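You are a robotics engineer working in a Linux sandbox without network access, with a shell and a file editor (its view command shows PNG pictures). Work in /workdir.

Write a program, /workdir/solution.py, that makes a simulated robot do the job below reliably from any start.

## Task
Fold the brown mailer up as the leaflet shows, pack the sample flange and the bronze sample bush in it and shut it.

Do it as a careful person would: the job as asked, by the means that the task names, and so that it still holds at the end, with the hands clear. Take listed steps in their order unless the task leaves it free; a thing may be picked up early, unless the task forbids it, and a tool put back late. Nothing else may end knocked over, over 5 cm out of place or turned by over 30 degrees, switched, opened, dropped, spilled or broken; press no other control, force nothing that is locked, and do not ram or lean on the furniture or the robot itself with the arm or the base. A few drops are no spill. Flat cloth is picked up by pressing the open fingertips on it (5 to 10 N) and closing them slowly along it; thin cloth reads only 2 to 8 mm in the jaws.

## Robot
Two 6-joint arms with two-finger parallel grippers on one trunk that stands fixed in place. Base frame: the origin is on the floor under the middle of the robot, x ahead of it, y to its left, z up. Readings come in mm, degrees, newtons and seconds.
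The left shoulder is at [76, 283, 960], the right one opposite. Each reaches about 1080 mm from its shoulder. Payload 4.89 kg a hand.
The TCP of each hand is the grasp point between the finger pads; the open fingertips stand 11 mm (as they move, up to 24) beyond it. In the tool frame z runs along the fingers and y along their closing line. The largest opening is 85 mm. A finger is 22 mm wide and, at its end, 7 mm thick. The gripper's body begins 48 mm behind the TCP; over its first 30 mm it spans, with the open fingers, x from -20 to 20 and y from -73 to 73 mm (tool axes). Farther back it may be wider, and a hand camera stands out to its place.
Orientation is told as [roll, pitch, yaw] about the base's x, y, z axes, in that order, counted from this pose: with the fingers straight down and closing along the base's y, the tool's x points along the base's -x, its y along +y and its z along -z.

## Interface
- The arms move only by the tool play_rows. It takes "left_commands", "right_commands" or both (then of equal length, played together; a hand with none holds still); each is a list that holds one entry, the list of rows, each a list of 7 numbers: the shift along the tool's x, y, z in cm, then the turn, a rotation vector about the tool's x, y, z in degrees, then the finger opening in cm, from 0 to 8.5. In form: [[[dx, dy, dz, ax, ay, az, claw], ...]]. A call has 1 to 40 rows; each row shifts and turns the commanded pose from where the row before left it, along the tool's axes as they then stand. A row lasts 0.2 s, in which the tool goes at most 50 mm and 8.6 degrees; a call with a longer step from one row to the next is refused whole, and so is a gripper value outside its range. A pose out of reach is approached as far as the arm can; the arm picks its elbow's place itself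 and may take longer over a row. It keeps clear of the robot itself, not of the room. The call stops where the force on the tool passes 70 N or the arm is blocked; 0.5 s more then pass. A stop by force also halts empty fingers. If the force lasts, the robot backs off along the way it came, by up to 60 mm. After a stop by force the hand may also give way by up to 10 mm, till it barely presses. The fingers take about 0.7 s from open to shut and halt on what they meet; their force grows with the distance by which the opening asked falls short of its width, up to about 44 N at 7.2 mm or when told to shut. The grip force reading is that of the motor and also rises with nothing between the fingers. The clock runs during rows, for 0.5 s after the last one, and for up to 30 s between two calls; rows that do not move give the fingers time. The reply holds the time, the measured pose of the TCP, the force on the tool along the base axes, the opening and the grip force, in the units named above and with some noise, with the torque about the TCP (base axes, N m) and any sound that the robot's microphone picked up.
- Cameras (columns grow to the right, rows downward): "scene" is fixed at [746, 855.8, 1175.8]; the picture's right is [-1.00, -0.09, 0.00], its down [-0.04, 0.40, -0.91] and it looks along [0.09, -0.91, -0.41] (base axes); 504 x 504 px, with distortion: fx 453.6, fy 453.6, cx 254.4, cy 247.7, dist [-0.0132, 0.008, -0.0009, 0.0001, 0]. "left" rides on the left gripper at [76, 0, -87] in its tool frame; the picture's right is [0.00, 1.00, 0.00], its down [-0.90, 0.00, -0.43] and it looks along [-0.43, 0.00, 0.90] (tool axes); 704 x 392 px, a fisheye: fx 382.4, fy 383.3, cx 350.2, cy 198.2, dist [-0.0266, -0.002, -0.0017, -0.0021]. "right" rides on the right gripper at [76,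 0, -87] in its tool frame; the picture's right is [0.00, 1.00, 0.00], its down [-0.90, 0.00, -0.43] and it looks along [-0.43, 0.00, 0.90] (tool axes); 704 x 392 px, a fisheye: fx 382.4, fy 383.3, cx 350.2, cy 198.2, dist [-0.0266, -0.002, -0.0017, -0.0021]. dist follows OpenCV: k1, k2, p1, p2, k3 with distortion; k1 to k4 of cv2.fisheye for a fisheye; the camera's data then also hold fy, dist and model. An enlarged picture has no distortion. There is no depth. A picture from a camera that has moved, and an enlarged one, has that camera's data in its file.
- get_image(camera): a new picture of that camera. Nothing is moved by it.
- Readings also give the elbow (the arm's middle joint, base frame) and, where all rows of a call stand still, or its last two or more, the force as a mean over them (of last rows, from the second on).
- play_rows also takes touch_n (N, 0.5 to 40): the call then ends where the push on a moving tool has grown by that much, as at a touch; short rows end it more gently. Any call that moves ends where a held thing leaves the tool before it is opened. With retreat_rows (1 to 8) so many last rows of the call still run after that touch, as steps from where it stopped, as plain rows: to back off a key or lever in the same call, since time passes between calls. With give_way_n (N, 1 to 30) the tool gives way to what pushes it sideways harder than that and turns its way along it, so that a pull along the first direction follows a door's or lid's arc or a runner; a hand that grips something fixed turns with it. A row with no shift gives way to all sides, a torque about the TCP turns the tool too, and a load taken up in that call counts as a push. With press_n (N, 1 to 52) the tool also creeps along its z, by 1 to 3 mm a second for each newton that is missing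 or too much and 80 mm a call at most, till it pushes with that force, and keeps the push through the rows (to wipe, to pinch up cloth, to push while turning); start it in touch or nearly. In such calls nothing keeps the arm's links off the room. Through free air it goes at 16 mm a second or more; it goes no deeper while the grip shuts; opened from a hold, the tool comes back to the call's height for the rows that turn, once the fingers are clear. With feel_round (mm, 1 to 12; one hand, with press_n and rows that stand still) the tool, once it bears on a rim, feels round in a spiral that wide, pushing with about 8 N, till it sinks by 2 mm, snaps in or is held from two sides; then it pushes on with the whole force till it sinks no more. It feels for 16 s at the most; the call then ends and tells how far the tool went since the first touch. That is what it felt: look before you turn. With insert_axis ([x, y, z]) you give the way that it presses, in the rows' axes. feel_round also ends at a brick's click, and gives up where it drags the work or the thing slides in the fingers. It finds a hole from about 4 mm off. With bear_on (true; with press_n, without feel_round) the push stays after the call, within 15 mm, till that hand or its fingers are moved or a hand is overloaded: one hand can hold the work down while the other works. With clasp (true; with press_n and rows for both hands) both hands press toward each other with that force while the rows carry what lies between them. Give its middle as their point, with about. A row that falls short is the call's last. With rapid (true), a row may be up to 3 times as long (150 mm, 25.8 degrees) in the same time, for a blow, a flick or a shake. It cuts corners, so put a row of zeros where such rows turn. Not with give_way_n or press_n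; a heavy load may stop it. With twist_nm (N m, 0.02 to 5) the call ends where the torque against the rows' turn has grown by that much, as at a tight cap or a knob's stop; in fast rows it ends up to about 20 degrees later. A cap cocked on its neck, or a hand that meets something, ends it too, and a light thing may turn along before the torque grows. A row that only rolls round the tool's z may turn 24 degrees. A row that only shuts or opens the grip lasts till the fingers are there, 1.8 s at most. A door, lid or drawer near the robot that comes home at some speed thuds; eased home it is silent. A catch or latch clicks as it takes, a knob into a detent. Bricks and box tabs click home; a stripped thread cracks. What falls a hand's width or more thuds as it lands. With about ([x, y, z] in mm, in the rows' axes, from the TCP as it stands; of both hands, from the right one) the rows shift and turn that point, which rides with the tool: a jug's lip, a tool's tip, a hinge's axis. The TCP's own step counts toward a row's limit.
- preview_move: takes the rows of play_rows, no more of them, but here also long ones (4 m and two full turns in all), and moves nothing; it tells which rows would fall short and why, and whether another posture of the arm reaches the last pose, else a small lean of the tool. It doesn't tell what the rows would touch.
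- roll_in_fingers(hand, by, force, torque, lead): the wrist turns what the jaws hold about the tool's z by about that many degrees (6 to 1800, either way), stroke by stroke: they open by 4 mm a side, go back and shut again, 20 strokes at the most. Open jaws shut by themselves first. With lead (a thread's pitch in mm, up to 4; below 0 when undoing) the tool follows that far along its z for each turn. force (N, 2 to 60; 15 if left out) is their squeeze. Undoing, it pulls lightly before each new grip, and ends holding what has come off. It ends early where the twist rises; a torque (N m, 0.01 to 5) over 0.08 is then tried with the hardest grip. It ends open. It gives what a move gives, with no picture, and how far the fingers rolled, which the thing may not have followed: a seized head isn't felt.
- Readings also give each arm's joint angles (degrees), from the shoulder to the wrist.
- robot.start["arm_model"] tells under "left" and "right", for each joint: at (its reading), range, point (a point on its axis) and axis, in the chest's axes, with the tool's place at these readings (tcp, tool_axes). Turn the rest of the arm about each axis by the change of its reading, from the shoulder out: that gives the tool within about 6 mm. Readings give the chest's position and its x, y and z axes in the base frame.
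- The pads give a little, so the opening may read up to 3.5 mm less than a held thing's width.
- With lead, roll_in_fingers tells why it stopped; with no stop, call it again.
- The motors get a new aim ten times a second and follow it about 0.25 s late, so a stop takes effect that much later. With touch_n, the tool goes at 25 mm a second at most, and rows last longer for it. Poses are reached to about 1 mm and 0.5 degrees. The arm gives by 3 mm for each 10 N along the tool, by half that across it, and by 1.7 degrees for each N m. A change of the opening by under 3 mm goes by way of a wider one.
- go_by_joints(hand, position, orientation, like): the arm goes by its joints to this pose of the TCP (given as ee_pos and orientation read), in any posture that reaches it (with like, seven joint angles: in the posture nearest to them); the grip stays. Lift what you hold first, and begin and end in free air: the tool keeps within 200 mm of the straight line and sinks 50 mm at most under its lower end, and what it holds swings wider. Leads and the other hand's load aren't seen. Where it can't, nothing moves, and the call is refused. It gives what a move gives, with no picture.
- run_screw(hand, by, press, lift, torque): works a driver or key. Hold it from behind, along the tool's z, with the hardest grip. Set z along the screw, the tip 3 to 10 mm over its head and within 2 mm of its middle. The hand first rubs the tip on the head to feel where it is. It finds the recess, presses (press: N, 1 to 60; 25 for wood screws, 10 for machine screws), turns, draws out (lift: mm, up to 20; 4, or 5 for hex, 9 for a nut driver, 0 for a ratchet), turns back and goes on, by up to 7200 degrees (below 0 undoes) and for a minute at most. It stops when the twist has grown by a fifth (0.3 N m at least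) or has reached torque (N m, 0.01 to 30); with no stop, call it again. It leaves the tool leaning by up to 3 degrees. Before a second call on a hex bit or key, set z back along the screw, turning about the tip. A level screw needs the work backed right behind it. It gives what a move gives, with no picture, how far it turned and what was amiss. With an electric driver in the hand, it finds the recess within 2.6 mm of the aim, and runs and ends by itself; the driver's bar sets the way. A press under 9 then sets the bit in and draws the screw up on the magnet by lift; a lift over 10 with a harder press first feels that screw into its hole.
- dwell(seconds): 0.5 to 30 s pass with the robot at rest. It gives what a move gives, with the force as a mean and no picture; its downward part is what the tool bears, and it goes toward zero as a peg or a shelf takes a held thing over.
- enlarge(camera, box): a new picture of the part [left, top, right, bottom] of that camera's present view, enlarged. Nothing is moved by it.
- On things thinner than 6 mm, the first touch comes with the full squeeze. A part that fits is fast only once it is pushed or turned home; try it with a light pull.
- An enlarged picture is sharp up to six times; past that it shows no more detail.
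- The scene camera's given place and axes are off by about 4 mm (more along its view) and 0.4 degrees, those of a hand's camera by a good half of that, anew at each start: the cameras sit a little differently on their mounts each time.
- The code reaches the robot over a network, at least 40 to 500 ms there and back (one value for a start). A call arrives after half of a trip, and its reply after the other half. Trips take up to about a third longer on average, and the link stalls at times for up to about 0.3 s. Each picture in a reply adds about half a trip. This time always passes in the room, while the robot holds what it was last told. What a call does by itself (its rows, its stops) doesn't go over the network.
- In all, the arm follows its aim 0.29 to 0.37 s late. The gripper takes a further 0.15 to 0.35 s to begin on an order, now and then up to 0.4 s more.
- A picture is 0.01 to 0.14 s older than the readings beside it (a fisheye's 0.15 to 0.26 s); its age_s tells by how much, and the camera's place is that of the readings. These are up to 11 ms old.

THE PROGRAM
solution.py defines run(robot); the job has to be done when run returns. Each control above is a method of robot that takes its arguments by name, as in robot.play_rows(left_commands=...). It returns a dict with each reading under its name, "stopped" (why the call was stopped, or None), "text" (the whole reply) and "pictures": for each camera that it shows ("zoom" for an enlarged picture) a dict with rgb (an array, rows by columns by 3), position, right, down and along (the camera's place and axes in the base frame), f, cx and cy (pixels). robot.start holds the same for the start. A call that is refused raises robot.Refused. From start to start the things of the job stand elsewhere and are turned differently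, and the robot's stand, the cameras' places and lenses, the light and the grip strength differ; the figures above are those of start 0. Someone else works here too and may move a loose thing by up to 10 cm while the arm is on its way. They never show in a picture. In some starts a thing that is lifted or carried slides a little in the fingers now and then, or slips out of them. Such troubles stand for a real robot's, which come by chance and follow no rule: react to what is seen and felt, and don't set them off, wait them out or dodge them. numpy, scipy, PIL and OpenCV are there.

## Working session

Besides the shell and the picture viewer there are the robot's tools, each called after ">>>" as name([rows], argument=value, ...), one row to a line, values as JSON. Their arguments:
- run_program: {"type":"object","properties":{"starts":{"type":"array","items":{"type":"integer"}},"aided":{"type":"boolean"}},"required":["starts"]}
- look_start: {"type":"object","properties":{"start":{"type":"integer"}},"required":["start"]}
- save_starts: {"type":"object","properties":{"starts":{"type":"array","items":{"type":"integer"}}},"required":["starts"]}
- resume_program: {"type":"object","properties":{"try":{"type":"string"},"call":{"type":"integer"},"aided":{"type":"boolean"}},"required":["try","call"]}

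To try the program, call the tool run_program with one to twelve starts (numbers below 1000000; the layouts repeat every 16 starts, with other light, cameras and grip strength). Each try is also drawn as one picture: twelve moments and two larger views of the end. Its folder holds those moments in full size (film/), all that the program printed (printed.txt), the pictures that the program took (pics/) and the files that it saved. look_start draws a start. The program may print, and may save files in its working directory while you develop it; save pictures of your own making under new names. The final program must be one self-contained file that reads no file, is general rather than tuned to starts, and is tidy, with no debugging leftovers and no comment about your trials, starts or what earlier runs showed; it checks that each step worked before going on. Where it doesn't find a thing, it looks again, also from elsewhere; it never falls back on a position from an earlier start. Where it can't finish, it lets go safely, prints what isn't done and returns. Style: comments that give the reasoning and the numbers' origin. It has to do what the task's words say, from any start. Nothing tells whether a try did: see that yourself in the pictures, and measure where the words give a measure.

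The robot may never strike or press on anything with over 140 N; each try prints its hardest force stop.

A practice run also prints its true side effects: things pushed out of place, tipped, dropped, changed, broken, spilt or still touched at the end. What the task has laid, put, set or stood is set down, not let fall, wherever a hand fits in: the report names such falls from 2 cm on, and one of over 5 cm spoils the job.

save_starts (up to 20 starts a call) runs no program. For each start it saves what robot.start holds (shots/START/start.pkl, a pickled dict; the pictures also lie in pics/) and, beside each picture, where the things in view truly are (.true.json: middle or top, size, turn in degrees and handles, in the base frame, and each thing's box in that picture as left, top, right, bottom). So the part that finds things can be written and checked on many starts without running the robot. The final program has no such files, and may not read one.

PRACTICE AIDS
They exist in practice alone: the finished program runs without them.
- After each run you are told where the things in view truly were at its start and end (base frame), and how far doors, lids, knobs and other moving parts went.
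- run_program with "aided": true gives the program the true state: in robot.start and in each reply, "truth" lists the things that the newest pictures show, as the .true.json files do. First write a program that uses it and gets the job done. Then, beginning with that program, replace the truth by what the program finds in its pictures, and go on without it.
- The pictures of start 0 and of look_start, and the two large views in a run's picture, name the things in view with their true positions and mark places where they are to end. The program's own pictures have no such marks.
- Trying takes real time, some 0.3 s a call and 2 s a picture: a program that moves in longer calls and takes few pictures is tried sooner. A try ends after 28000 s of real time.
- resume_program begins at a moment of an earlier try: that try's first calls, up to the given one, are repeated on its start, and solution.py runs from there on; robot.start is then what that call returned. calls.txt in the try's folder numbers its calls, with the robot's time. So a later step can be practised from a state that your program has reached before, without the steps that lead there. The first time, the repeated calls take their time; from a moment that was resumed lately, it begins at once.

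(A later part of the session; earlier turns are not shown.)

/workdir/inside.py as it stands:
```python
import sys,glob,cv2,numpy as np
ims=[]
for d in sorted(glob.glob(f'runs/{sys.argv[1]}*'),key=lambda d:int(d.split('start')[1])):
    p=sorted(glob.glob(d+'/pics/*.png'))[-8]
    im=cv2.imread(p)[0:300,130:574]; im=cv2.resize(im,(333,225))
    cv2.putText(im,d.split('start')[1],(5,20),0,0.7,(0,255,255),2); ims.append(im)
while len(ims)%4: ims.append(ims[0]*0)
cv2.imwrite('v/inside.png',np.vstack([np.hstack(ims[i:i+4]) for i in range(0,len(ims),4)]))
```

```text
truly, parts that move: brown mailer left front ear turns from 90 (shut) to 0 (open) degrees: -0 at the start, -28.1 to 159.7 on the way, 89.4 at the end; brown mailer left inner wall turns from 90 (shut) to 0 (open) degrees: -0 at the start, -0 to 111.4 on the way, 90.4 at the end; brown mailer left wall top turns from 90 (shut) to 0 (open) degrees: -0 at the start, -0.1 to 96.6 on the way, 88.9 at the end; brown mailer left outer wall turns from 90 (shut) to 0 (open) degrees: -0 at the start, -0 to 90.6 on the way, 89.5 at the end; brown mailer front wall turns from 90 (shut) to 0 (open) degrees: 0 at the start, -3 to 147.2 on the way, 89.1 at the end; brown mailer left back ear turns from 90 (shut) to 0 (open) degrees: 0 at the start, -27.9 to 160.8 on the way, 89.5 at the end; brown mailer right front ear turns from 90 (shut) to 0 (open) degrees: -0 at the start, -28.1 to 159.9 on the way, 89.4 at the end; brown mailer right outer wall turns from 90 (shut) to 0 (open) degrees: -0 at the start, -0.1 to 90.5 on the way, 89.5 at the end
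The mailer is folded, packed and shut.

start 4004: the program ran to its end; ended at 684 s after 261 calls; force stops 0; side effects: none; picture: runs/043_start4004/film.png
truly, at the start (base frame, mm): brown mailer middle [785.0, 38.0, 741.0], turned -125.0 degrees; sample flange middle [832.0, -258.0, 748.0], turned 160.0 degrees; brown mailer inside top [788.0, 36.0, 743.0], turned -125.0 degrees; bronze sample bush middle [775.0, 347.0, 748.0], turned -89.0 degrees; brown mailer right inner wall middle [675.0, -118.0, 741.0], turned to -0.0 degrees (shut 90.0, open 0.0); brown mailer right wall top middle [694.0, -91.0, 741.0], turned to -0.0 degrees (shut 90.0, open 0.0); brown mailer right outer wall middle [714.0, -63.0, 741.0], turned to -0.0 degrees (shut 90.0, open 0.0); brown mailer right back ear middle [786.0, -100.0, 741.0], turned to 0.0 degrees (shut 90.0, open 0.0); brown mailer right front ear middle [654.0, -7.0, 741.0], turned to -0.0 degrees (shut 90.0, open 0.0); brown mailer right lid wing middle [858.0, -140.0, 741.0], turned to 0.0 degrees (shut 90.0, open 0.0); brown mailer left front ear middle [783.0, 177.0, 741.0], turned to -0.0 degrees (shut 90.0, open 0.0); brown mailer front wall middle [718.0, 85.0, 741.0], turned to 0.0 degrees (shut 90.0, open 0.0); brown mailer back wall middle [852.0, -9.0, 741.0], turned to -0.0 degrees (shut 90.0, open 0.0); brown mailer left outer wall middle [856.0, 140.0, 741.0], turned to -0.0 degrees (shut 90.0, open 0.0); brown mailer left wall top middle [875.0, 168.0, 741.0], turned to -0.0 degrees (shut 90.0, open 0.0); brown mailer lid middle [918.0, -55.0, 741.0], turned to -0.0 degrees (shut 90.0, open 0.0)
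truly, at the end (base frame, mm): brown mailer left wall top middle [702.0, 111.0, 802.0], turned to 91.0 degrees (shut 90.0, open 0.0); brown mailer left outer wall middle [702.0, 114.0, 772.0], turned to 89.5 degrees (shut 90.0, open 0.0); brown mailer left lid wing middle [703.0, 102.0, 778.0], turned to 91.0 degrees (shut 90.0, open 0.0); brown mailer left inner wall middle [702.0, 107.0, 773.0], turned to 88.4 degrees (shut 90.0, open 0.0); brown mailer right wall top middle [695.0, -70.0, 802.0], turned to 91.8 degrees (shut 90.0, open 0.0); brown mailer lid middle [699.0, 20.0, 801.0], turned to 90.9 degrees (shut 90.0, open 0.0); brown mailer right outer wall middle [695.0, -73.0, 772.0], turned to 89.6 degrees (shut 90.0, open 0.0); brown mailer right lid wing middle [696.0, -62.0, 778.0], turned to 89.0 degrees (shut 90.0, open 0.0); brown mailer right inner wall middle [695.0, -66.0, 773.0], turned to 87.5 degrees (shut 90.0, open 0.0); brown mailer front wall middle [647.0, 22.0, 772.0], turned to 89.1 degrees (shut 90.0, open 0.0); brown mailer back wall middle [749.0, 19.0, 772.0], turned to 91.2 degrees (shut 90.0, open 0.0)
truly, parts that move: brown mailer right inner wall turns from 90 (shut) to 0 (open) degrees: -0 at the start, -0 to 109.9 on the way, 87.5 at the end; brown mailer right wall top turns from 90 (shut) to 0 (open) degrees: -0 at the start, -0.2 to 98.9 on the way, 91.8 at the end; brown mailer right outer wall turns from 90 (shut) to 0 (open) degrees: -0 at the start, -0.1 to 90.5 on the way, 89.6 at the end; brown mailer right back ear turns from 90 (shut) to 0 (open) degrees: 0 at the start, -27.9 to 163.5 on the way, 89.5 at the end; brown mailer right front ear turns from 90 (shut) to 0 (open) degrees: -0 at the start, -39.9 to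 161.6 on the way, 89.5 at the end; brown mailer right lid wing turns from 90 (shut) to 0 (open) degrees: 0 at the start, -0.3 to 154 on the way, 89 at the end; brown mailer left front ear turns from 90 (shut) to 0 (open) degrees: -0 at the start, -39.9 to 155.5 on the way, 89.4 at the end; brown mailer front wall turns from 90 (shut) to 0 (open) degrees: 0 at the start, -4.8 to 149.9 on the way, 89.1 at the end
The mailer is folded, packed and shut.

start 5014: the program ran to its end; ended at 628 s after 279 calls; force stops 0; side effects: none; picture: runs/043_start5014/film.png
truly, at the start (base frame, mm): brown mailer middle [790.0, -134.0, 741.0], turned -118.0 degrees; sample flange middle [708.0, -370.0, 748.0], turned 60.0 degrees; brown mailer inside top [794.0, -136.0, 743.0], turned -118.0 degrees; bronze sample bush middle [859.0, 220.0, 748.0], turned -163.0 degrees; brown mailer right inner wall middle [701.0, -303.0, 741.0], turned to -0.0 degrees (shut 90.0, open 0.0); brown mailer right wall top middle [716.0, -274.0, 741.0], turned to -0.0 degrees (shut 90.0, open 0.0); brown mailer right outer wall middle [732.0, -244.0, 741.0], turned to -0.0 degrees (shut 90.0, open 0.0); brown mailer right front ear middle [667.0, -196.0, 741.0], turned to -0.0 degrees (shut 90.0, open 0.0); brown mailer right back ear middle [809.0, -271.0, 741.0], turned to 0.0 degrees (shut 90.0, open 0.0); brown mailer right lid wing middle [885.0, -302.0, 741.0], turned to 0.0 degrees (shut 90.0, open 0.0); brown mailer front wall middle [718.0, -96.0, 741.0], turned to 0.0 degrees (shut 90.0, open 0.0); brown mailer back wall middle [863.0, -173.0, 741.0], turned to -0.0 degrees (shut 90.0, open 0.0); brown mailer left front ear middle [772.0, 3.0, 741.0],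 turned to -0.0 degrees (shut 90.0, open 0.0); brown mailer lid middle [934.0, -210.0, 741.0], turned to -0.0 degrees (shut 90.0, open 0.0); brown mailer left wall top middle [865.0, 5.0, 741.0], turned to -0.0 degrees (shut 90.0, open 0.0); brown mailer left outer wall middle [849.0, -25.0, 741.0], turned to -0.0 degrees (shut 90.0, open 0.0)
truly, at the end (base frame, mm): brown mailer left wall top middle [697.0, 109.0, 803.0], turned to 87.9 degrees (shut 90.0, open 0.0); brown mailer left outer wall middle [697.0, 113.0, 772.0], turned to 89.5 degrees (shut 90.0, open 0.0); brown mailer left lid wing middle [699.0, 100.0, 778.0], turned to 92.8 degrees (shut 90.0, open 0.0); brown mailer left inner wall middle [697.0, 106.0, 773.0], turned to 91.4 degrees (shut 90.0, open 0.0); brown mailer right wall top middle [700.0, -71.0, 802.0], turned to 92.4 degrees (shut 90.0, open 0.0); brown mailer lid middle [699.0, 19.0, 800.0], turned to 91.4 degrees (shut 90.0, open 0.0); brown mailer right outer wall middle [700.0, -74.0, 772.0], turned to 89.6 degrees (shut 90.0, open 0.0); brown mailer right lid wing middle [701.0, -62.0, 778.0], turned to 91.3 degrees (shut 90.0, open 0.0); brown mailer right inner wall middle [700.0, -67.0, 773.0], turned to 86.9 degrees (shut 90.0, open 0.0); brown mailer front wall middle [647.0, 18.0, 772.0], turned to 89.2 degrees (shut 90.0, open 0.0); brown mailer back wall middle [750.0, 20.0, 772.0], turned to 91.2 degrees (shut 90.0, open 0.0); leaflet middle [1187.0, -125.0, 873.0], turned -83.0 degrees
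truly, parts that move: brown mailer right inner wall turns from 90 (shut) to 0 (open) degrees: -0 at the start, -0 to 100.4 on the way, 86.9 at the end; brown mailer right wall top turns from 90 (shut) to 0 (open) degrees: -0 at the start, -0.1 to 98.8 on the way, 92.4 at the end; brown mailer right outer wall turns from 90 (shut) to 0 (open) degrees: -0 at the start, -0.1 to 90.4 on the way, 89.6 at the end; brown mailer right front ear turns from 90 (shut) to 0 (open) degrees: -0 at the start, -60.2 to 154.4 on the way, 89.4 at the end; brown mailer right back ear turns from 90 (shut) to 0 (open) degrees: 0 at the start, -25.1 to 160.7 on the way, 89.5 at the end; brown mailer right lid wing turns from 90 (shut) to 0 (open) degrees: 0 at the start, -1 to 159 on the way, 91.3 at the end; brown mailer front wall turns from 90 (shut) to 0 (open) degrees: 0 at the start, -4.2 to 155.7 on the way, 89.2 at the end; brown mailer back wall turns from 90 (shut) to 0 (open) degrees: -0 at the start, -2 to 145.5 on the way, 91.2 at the end
The mailer is folded, packed and shut.

start 6007: the program ran to its end; ended at 673 s after 285 calls; force stops 0; side effects: none; picture: runs/043_start6007/film.png
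truly, at the start (base frame, mm): brown mailer middle [742.0, 94.0, 741.0], turned -115.0 degrees; sample flange middle [904.0, -192.0, 748.0], turned -8.0 degrees; brown mailer inside top [746.0, 93.0, 743.0], turned -115.0 degrees; bronze sample bush middle [658.0, 261.0, 748.0], turned 85.0 degrees; brown mailer left front ear middle [717.0, 231.0, 741.0], turned to -0.0 degrees (shut 90.0, open 0.0); brown mailer right inner wall middle [661.0, -78.0, 741.0], turned to -0.0 degrees (shut 90.0, open 0.0); brown mailer left inner wall middle [823.0, 267.0, 741.0], turned to -0.0 degrees (shut 90.0, open 0.0); brown mailer right wall top middle [675.0, -48.0, 741.0], turned to -0.0 degrees (shut 90.0, open 0.0); brown mailer left wall top middle [809.0, 237.0, 741.0], turned to -0.0 degrees (shut 90.0, open 0.0); brown mailer left outer wall middle [795.0, 207.0, 741.0], turned to -0.0 degrees (shut 90.0, open 0.0); brown mailer right outer wall middle [689.0, -18.0, 741.0], turned to -0.0 degrees (shut 90.0, open 0.0); brown mailer right front ear middle [621.0, 27.0, 741.0], turned to -0.0 degrees (shut 90.0, open 0.0); brown mailer front wall middle [668.0, 129.0, 741.0], turned to 0.0 degrees (shut 90.0, open 0.0); brown mailer right back ear middle [767.0, -42.0, 741.0], turned to 0.0 degrees (shut 90.0, open 0.0); brown mailer left back ear middle [863.0, 162.0, 741.0], turned to 0.0 degrees (shut 90.0, open 0.0); brown mailer right lid wing middle [845.0, -69.0, 741.0], turned to 0.0 degrees (shut 90.0, open 0.0)
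truly, at the end (base frame, mm): brown mailer left wall top middle [700.0, 111.0, 803.0], turned to 88.1 degrees (shut 90.0, open 0.0); brown mailer left outer wall middle [700.0, 115.0, 772.0], turned to 89.5 degrees (shut 90.0, open 0.0); brown mailer left lid wing middle [701.0, 103.0, 778.0], turned to 91.1 degrees (shut 90.0, open 0.0); brown mailer left inner wall middle [700.0, 107.0, 773.0], turned to 91.2 degrees (shut 90.0, open 0.0); brown mailer right wall top middle [697.0, -69.0, 802.0], turned to 92.4 degrees (shut 90.0, open 0.0); brown mailer lid middle [699.0, 21.0, 801.0], turned to 91.0 degrees (shut 90.0, open 0.0); brown mailer right outer wall middle [697.0, -73.0, 772.0], turned to 89.6 degrees (shut 90.0, open 0.0); brown mailer right lid wing middle [698.0, -60.0, 778.0], turned to 92.2 degrees (shut 90.0, open 0.0); brown mailer right inner wall middle [697.0, -65.0, 773.0], turned to 86.9 degrees (shut 90.0, open 0.0); brown mailer front wall middle [647.0, 22.0, 772.0], turned to 89.1 degrees (shut 90.0, open 0.0); brown mailer back wall middle [749.0, 20.0, 772.0], turned to 91.2 degrees (shut 90.0, open 0.0); leaflet middle [1150.0, -11.0, 873.0], turned -97.0 degrees
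truly, parts that move: brown mailer left front ear turns from 90 (shut) to 0 (open) degrees: -0 at the start, -52.3 to 163.3 on the way, 89.4 at the end; brown mailer right inner wall turns from 90 (shut) to 0 (open) degrees: -0 at the start, -0 to 111.5 on the way, 86.9 at the end; brown mailer left inner wall turns from 90 (shut) to 0 (open) degrees: -0 at the start, -0 to 112.2 on the way, 91.2 at the end; brown mailer right wall top turns from 90 (shut) to 0 (open) degrees: -0 at the start, -0.2 to 98.9 on the way, 92.4 at the end; brown mailer left wall top turns from 90 (shut) to 0 (open) degrees: -0 at the start, -0.2 to 95.1 on the way, 88.1 at the end; brown mailer left outer wall turns from 90 (shut) to 0 (open) degrees: -0 at the start, -0 to 90.5 on the way, 89.5 at the end; brown mailer right outer wall turns from 90 (shut) to 0 (open) degrees: -0 at the start, -0.1 to 90.5 on the way, 89.6 at the end; brown mailer right front ear turns from 90 (shut) to 0 (open) degrees: -0 at the start, -52.3 to 162.7 on the way, 89.4 at the end
The bush slipped out of the fingers; looking for it.
The mailer is folded, packed and shut.

start 7018: the program ran to its end; ended at 670 s after 269 calls; force stops 0; side effects: none; picture: runs/043_start7018/film.png
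truly, at the start (base frame, mm): brown mailer middle [753.0, 44.0, 741.0], turned -107.0 degrees; sample flange middle [778.0, -359.0, 748.0], turned 89.0 degrees; brown mailer inside top [757.0, 43.0, 743.0], turned -107.0 degrees; bronze sample bush middle [907.0, 228.0, 748.0], turned -156.0 degrees; brown mailer right inner wall middle [698.0, -139.0, 741.0], turned to -0.0 degrees (shut 90.0, open 0.0); brown mailer right front ear middle [643.0, -41.0, 741.0], turned to -0.0 degrees (shut 90.0, open 0.0); brown mailer right wall top middle [708.0, -107.0, 741.0], turned to -0.0 degrees (shut 90.0, open 0.0); brown mailer right outer wall middle [717.0, -75.0, 741.0], turned to -0.0 degrees (shut 90.0, open 0.0); brown mailer right back ear middle [798.0, -87.0, 741.0], turned to 0.0 degrees (shut 90.0, open 0.0); brown mailer front wall middle [675.0, 68.0, 741.0], turned to 0.0 degrees (shut 90.0, open 0.0)
truly, at the end (base frame, mm): brown mailer middle [697.0, 20.0, 741.0], turned -92.0 degrees; brown mailer left wall top middle [700.0, 111.0, 803.0], turned to 90.1 degrees (shut 90.0, open 0.0); brown mailer left outer wall middle [700.0, 114.0, 772.0], turned to 89.5 degrees (shut 90.0, open 0.0); brown mailer left lid wing middle [700.0, 102.0, 779.0], turned to 91.7 degrees (shut 90.0, open 0.0); brown mailer left inner wall middle [700.0, 107.0, 773.0], turned to 89.2 degrees (shut 90.0, open 0.0); brown mailer right wall top middle [695.0, -70.0, 802.0], turned to 91.5 degrees (shut 90.0, open 0.0); brown mailer lid middle [698.0, 20.0, 801.0], turned to 90.0 degrees (shut 90.0, open 0.0); brown mailer right outer wall middle [695.0, -73.0, 772.0], turned to 89.5 degrees (shut 90.0, open 0.0); brown mailer right lid wing middle [696.0, -61.0,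 779.0], turned to 90.9 degrees (shut 90.0, open 0.0); brown mailer right inner wall middle [695.0, -66.0, 773.0], turned to 87.8 degrees (shut 90.0, open 0.0); brown mailer tuck flap middle [648.0, 22.0, 773.0], turned to 89.7 degrees (shut 90.0, open 0.0); brown mailer front wall middle [645.0, 22.0, 772.0], turned to 89.1 degrees (shut 90.0, open 0.0); brown mailer back wall middle [748.0, 19.0, 772.0], turned to 91.3 degrees (shut 90.0, open 0.0)
truly, parts that move: brown mailer right inner wall turns from 90 (shut) to 0 (open) degrees: -0 at the start, -0 to 111.3 on the way, 87.8 at the end; brown mailer right front ear turns from 90 (shut) to 0 (open) degrees: -0 at the start, -27.9 to 162.8 on the way, 89.4 at the end; brown mailer right wall top turns from 90 (shut) to 0 (open) degrees: -0 at the start, -0.2 to 98.8 on the way, 91.5 at the end; brown mailer right outer wall turns from 90 (shut) to 0 (open) degrees: -0 at the start, -0.1 to 90.4 on the way, 89.5 at the end; brown mailer right back ear turns from 90 (shut) to 0 (open) degrees: 0 at the start, -27.2 to 155.6 on the way, 89.5 at the end; brown mailer front wall turns from 90 (shut) to 0 (open) degrees: 0 at the start, -3.6 to 147.1 on the way, 89.1 at the end; brown mailer left front ear turns from 90 (shut) to 0 (open) degrees: -0 at the start, -27.9 to 157.2 on the way, 89.4 at the end; brown mailer left outer wall turns from 90 (shut) to 0 (open) degrees: -0 at the start, -0 to 90.4 on the way, 89.5 at the end
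The mailer is folded, packed and shut.

start 8013: the program ran to its end; ended at 589 s after 268 calls; force stops 0; side effects: none; picture: runs/043_start8013/film.png
truly, at the start (base frame, mm): brown mailer middle [734.0, -40.0, 741.0], turned -95.0 degrees; sample flange middle [846.0, -283.0, 748.0], turned -155.0 degrees; brown mailer inside top [738.0, -41.0, 743.0], turned -95.0 degrees; bronze sample bush middle [701.0, 286.0, 748.0], turned 4.0 degrees; brown mailer left inner wall middle [751.0, 150.0, 741.0], turned to -0.0 degrees (shut 90.0, open 0.0); brown mailer left wall top middle [748.0, 117.0, 741.0], turned to -0.0 degrees (shut 90.0, open 0.0); brown mailer left front ear middle [664.0, 79.0, 741.0], turned to -0.0 degrees (shut 90.0, open 0.0); brown mailer left outer wall middle [745.0, 83.0, 741.0], turned to -0.0 degrees (shut 90.0, open 0.0); brown mailer right inner wall middle [718.0, -231.0, 741.0], turned to -0.0 degrees (shut 90.0, open 0.0); brown mailer right wall top middle [721.0, -198.0, 741.0], turned to -0.0 degrees (shut 90.0, open 0.0); brown mailer left back ear middle [824.0, 65.0, 741.0], turned to 0.0 degrees (shut 90.0, open 0.0); brown mailer right front ear middle [644.0, -145.0, 741.0], turned to -0.0 degrees (shut 90.0, open 0.0); brown mailer right outer wall middle [723.0, -164.0, 741.0], turned to -0.0 degrees (shut 90.0, open 0.0); brown mailer front wall middle [653.0, -33.0, 741.0], turned to 0.0 degrees (shut 90.0, open 0.0); brown mailer right back ear middle [805.0, -160.0, 741.0], turned to 0.0 degrees (shut 90.0, open 0.0); brown mailer left lid wing middle [905.0, 49.0, 741.0], turned to 0.0 degrees (shut 90.0, open 0.0)
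truly, at the end (base frame, mm): brown mailer left wall top middle [695.0, 108.0, 803.0], turned to 90.2 degrees (shut 90.0, open 0.0); brown mailer left outer wall middle [695.0, 111.0, 772.0], turned to 89.5 degrees (shut 90.0, open 0.0); brown mailer left lid wing middle [696.0, 99.0, 778.0], turned to 92.8 degrees (shut 90.0, open 0.0); brown mailer left inner wall middle [695.0, 104.0, 773.0], turned to 89.1 degrees (shut 90.0, open 0.0); brown mailer right wall top middle [692.0, -73.0, 802.0], turned to 92.0 degrees (shut 90.0, open 0.0); brown mailer lid middle [694.0, 18.0, 800.0], turned to 91.4 degrees (shut 90.0, open 0.0); brown mailer right outer wall middle [692.0, -76.0, 772.0], turned to 89.6 degrees (shut 90.0, open 0.0); brown mailer right inner wall middle [692.0, -69.0, 773.0], turned to 87.3 degrees (shut 90.0, open 0.0); brown mailer front wall middle [642.0, 19.0, 772.0], turned to 89.2 degrees (shut 90.0, open 0.0); brown mailer back wall middle [745.0, 17.0, 772.0], turned to 91.2 degrees (shut 90.0, open 0.0); leaflet middle [1148.0, -117.0, 873.0], turned -104.0 degrees
truly, parts that move: brown mailer left inner wall turns from 90 (shut) to 0 (open) degrees: -0 at the start, -0 to 110.4 on the way, 89.1 at the end; brown mailer left wall top turns from 90 (shut) to 0 (open) degrees: -0 at the start, -0.2 to 97.8 on the way, 90.2 at the end; brown mailer left front ear turns from 90 (shut) to 0 (open) degrees: -0 at the start, -65.1 to 161.1 on the way, 89.4 at the end; brown mailer left outer wall turns from 90 (shut) to 0 (open) degrees: -0 at the start, -0.1 to 90.5 on the way, 89.5 at the end; brown mailer right inner wall turns from 90 (shut) to 0 (open) degrees: -0 at the start, -0 to 109.4 on the way, 87.3 at the end; brown mailer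 right wall top turns from 90 (shut) to 0 (open) degrees: -0 at the start, -0.2 to 99.1 on the way, 92 at the end; brown mailer left back ear turns from 90 (shut) to 0 (open) degrees: 0 at the start, -27.9 to 160.4 on the way, 89.5 at the end; brown mailer right front ear turns from 90 (shut) to 0 (open) degrees: -0 at the start, -65.1 to 162.5 on the way, 89.4 at the end
The mailer is folded, packed and shut.

start 9007: the program ran to its end; ended at 727 s after 302 calls; force stops 0; side effects: none; picture: runs/043_start9007/film.png
truly, at the start (base frame, mm): brown mailer middle [827.0, 110.0, 741.0], turned 125.0 degrees; sample flange middle [941.0, -266.0, 748.0], turned 159.0 degrees; brown mailer inside top [824.0, 108.0, 743.0], turned 125.0 degrees; bronze sample bush middle [886.0, 361.0, 748.0], turned -151.0 degrees; brown mailer right inner wall middle [717.0, 266.0, 741.0], turned to -0.0 degrees (shut 90.0, open 0.0); brown mailer right wall top middle [736.0, 239.0, 741.0], turned to -0.0 degrees (shut 90.0, open 0.0); brown mailer right outer wall middle [755.0, 212.0, 741.0], turned to -0.0 degrees (shut 90.0, open 0.0); brown mailer right back ear middle [696.0, 156.0, 741.0], turned to 0.0 degrees (shut 90.0, open 0.0); brown mailer right lid wing middle [634.0, 102.0, 741.0], turned to 0.0 degrees (shut 90.0, open 0.0); brown mailer right front ear middle [828.0, 249.0, 741.0], turned to -0.0 degrees (shut 90.0, open 0.0)
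truly, at the end (base frame, mm): brown mailer middle [700.0, 20.0, 741.0], turned -91.0 degrees; brown mailer left wall top middle [702.0, 110.0, 803.0], turned to 87.7 degrees (shut 90.0, open 0.0); brown mailer left outer wall middle [702.0, 113.0, 772.0], turned to 89.5 degrees (shut 90.0, open 0.0); brown mailer left lid wing middle [703.0, 101.0, 778.0], turned to 93.2 degrees (shut 90.0, open 0.0); brown mailer left inner wall middle [702.0, 106.0, 773.0], turned to 91.6 degrees (shut 90.0, open 0.0); brown mailer right wall top middle [698.0, -70.0, 802.0], turned to 92.4 degrees (shut 90.0, open 0.0); brown mailer lid middle [700.0, 20.0, 801.0], turned to 91.0 degrees (shut 90.0, open 0.0); brown mailer right outer wall middle [698.0, -74.0, 772.0], turned to 89.6 degrees (shut 90.0, open 0.0); brown mailer right lid wing middle [699.0, -62.0, 778.0], turned to 90.9 degrees (shut 90.0, open 0.0); brown mailer right inner wall middle [698.0, -66.0, 773.0], turned to 86.9 degrees (shut 90.0, open 0.0); brown mailer front wall middle [648.0, 21.0, 772.0], turned to 89.1 degrees (shut 90.0, open 0.0); brown mailer back wall middle [751.0, 19.0, 772.0], turned to 91.3 degrees (shut 90.0, open 0.0); leaflet middle [1158.0, -85.0, 873.0], turned -102.0 degrees
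truly, parts that move: brown mailer right inner wall turns from 90 (shut) to 0 (open) degrees: -0 at the start, -0 to 109.9 on the way, 86.9 at the end; brown mailer right wall top turns from 90 (shut) to 0 (open) degrees: -0 at the start, -0.1 to 99 on the way, 92.4 at the end; brown mailer right outer wall turns from 90 (shut) to 0 (open) degrees: -0 at the start, -0.1 to 90.4 on the way, 89.6 at the end; brown mailer right back ear turns from 90 (shut) to 0 (open) degrees: 0 at the start, -26.1 to 159.4 on the way, 89.5 at the end; brown mailer right lid wing turns from 90 (shut) to 0 (open) degrees: 0 at the start, -1.1 to 158 on the way, 90.9 at the end; brown mailer right front ear turns from 90 (shut) to 0 (open) degrees: -0 at the start, -48.8 to 158.3 on the way, 89.4 at the end; brown mailer tuck flap turns from 90 (shut) to 0 (open) degrees: -0 at the start, -0 to 124.7 on the way, 88.6 at the end; brown mailer left lid wing turns from 90 (shut) to 0 (open) degrees: 0 at the start, 0 to 161.8 on the way, 93.2 at the end
The mailer is folded, packed and shut.
```

```bash
cd /workdir; python3 inside.py 043; cmp solution.py runs/043_start59/solution.py && echo same; grep -nE "open\(|pickle|truth|DEV|start [0-9]" solution.py
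```

```text
same
```

View /workdir/v/inside.png

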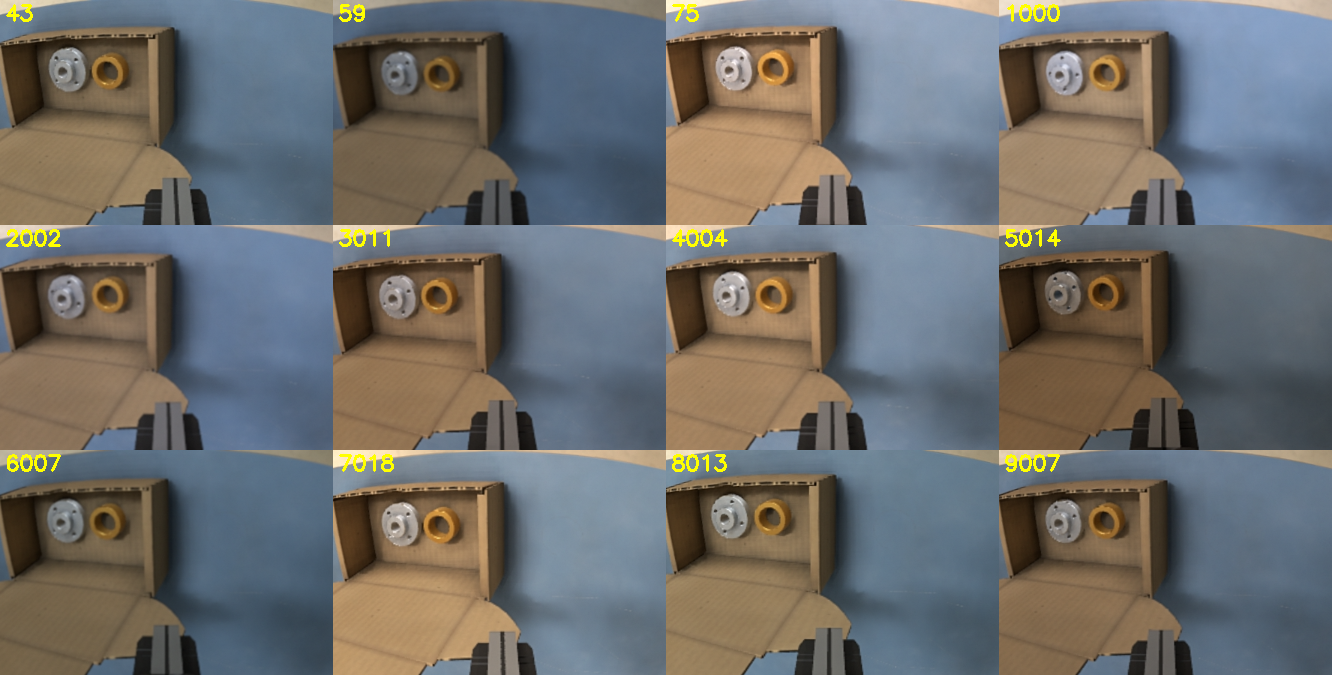

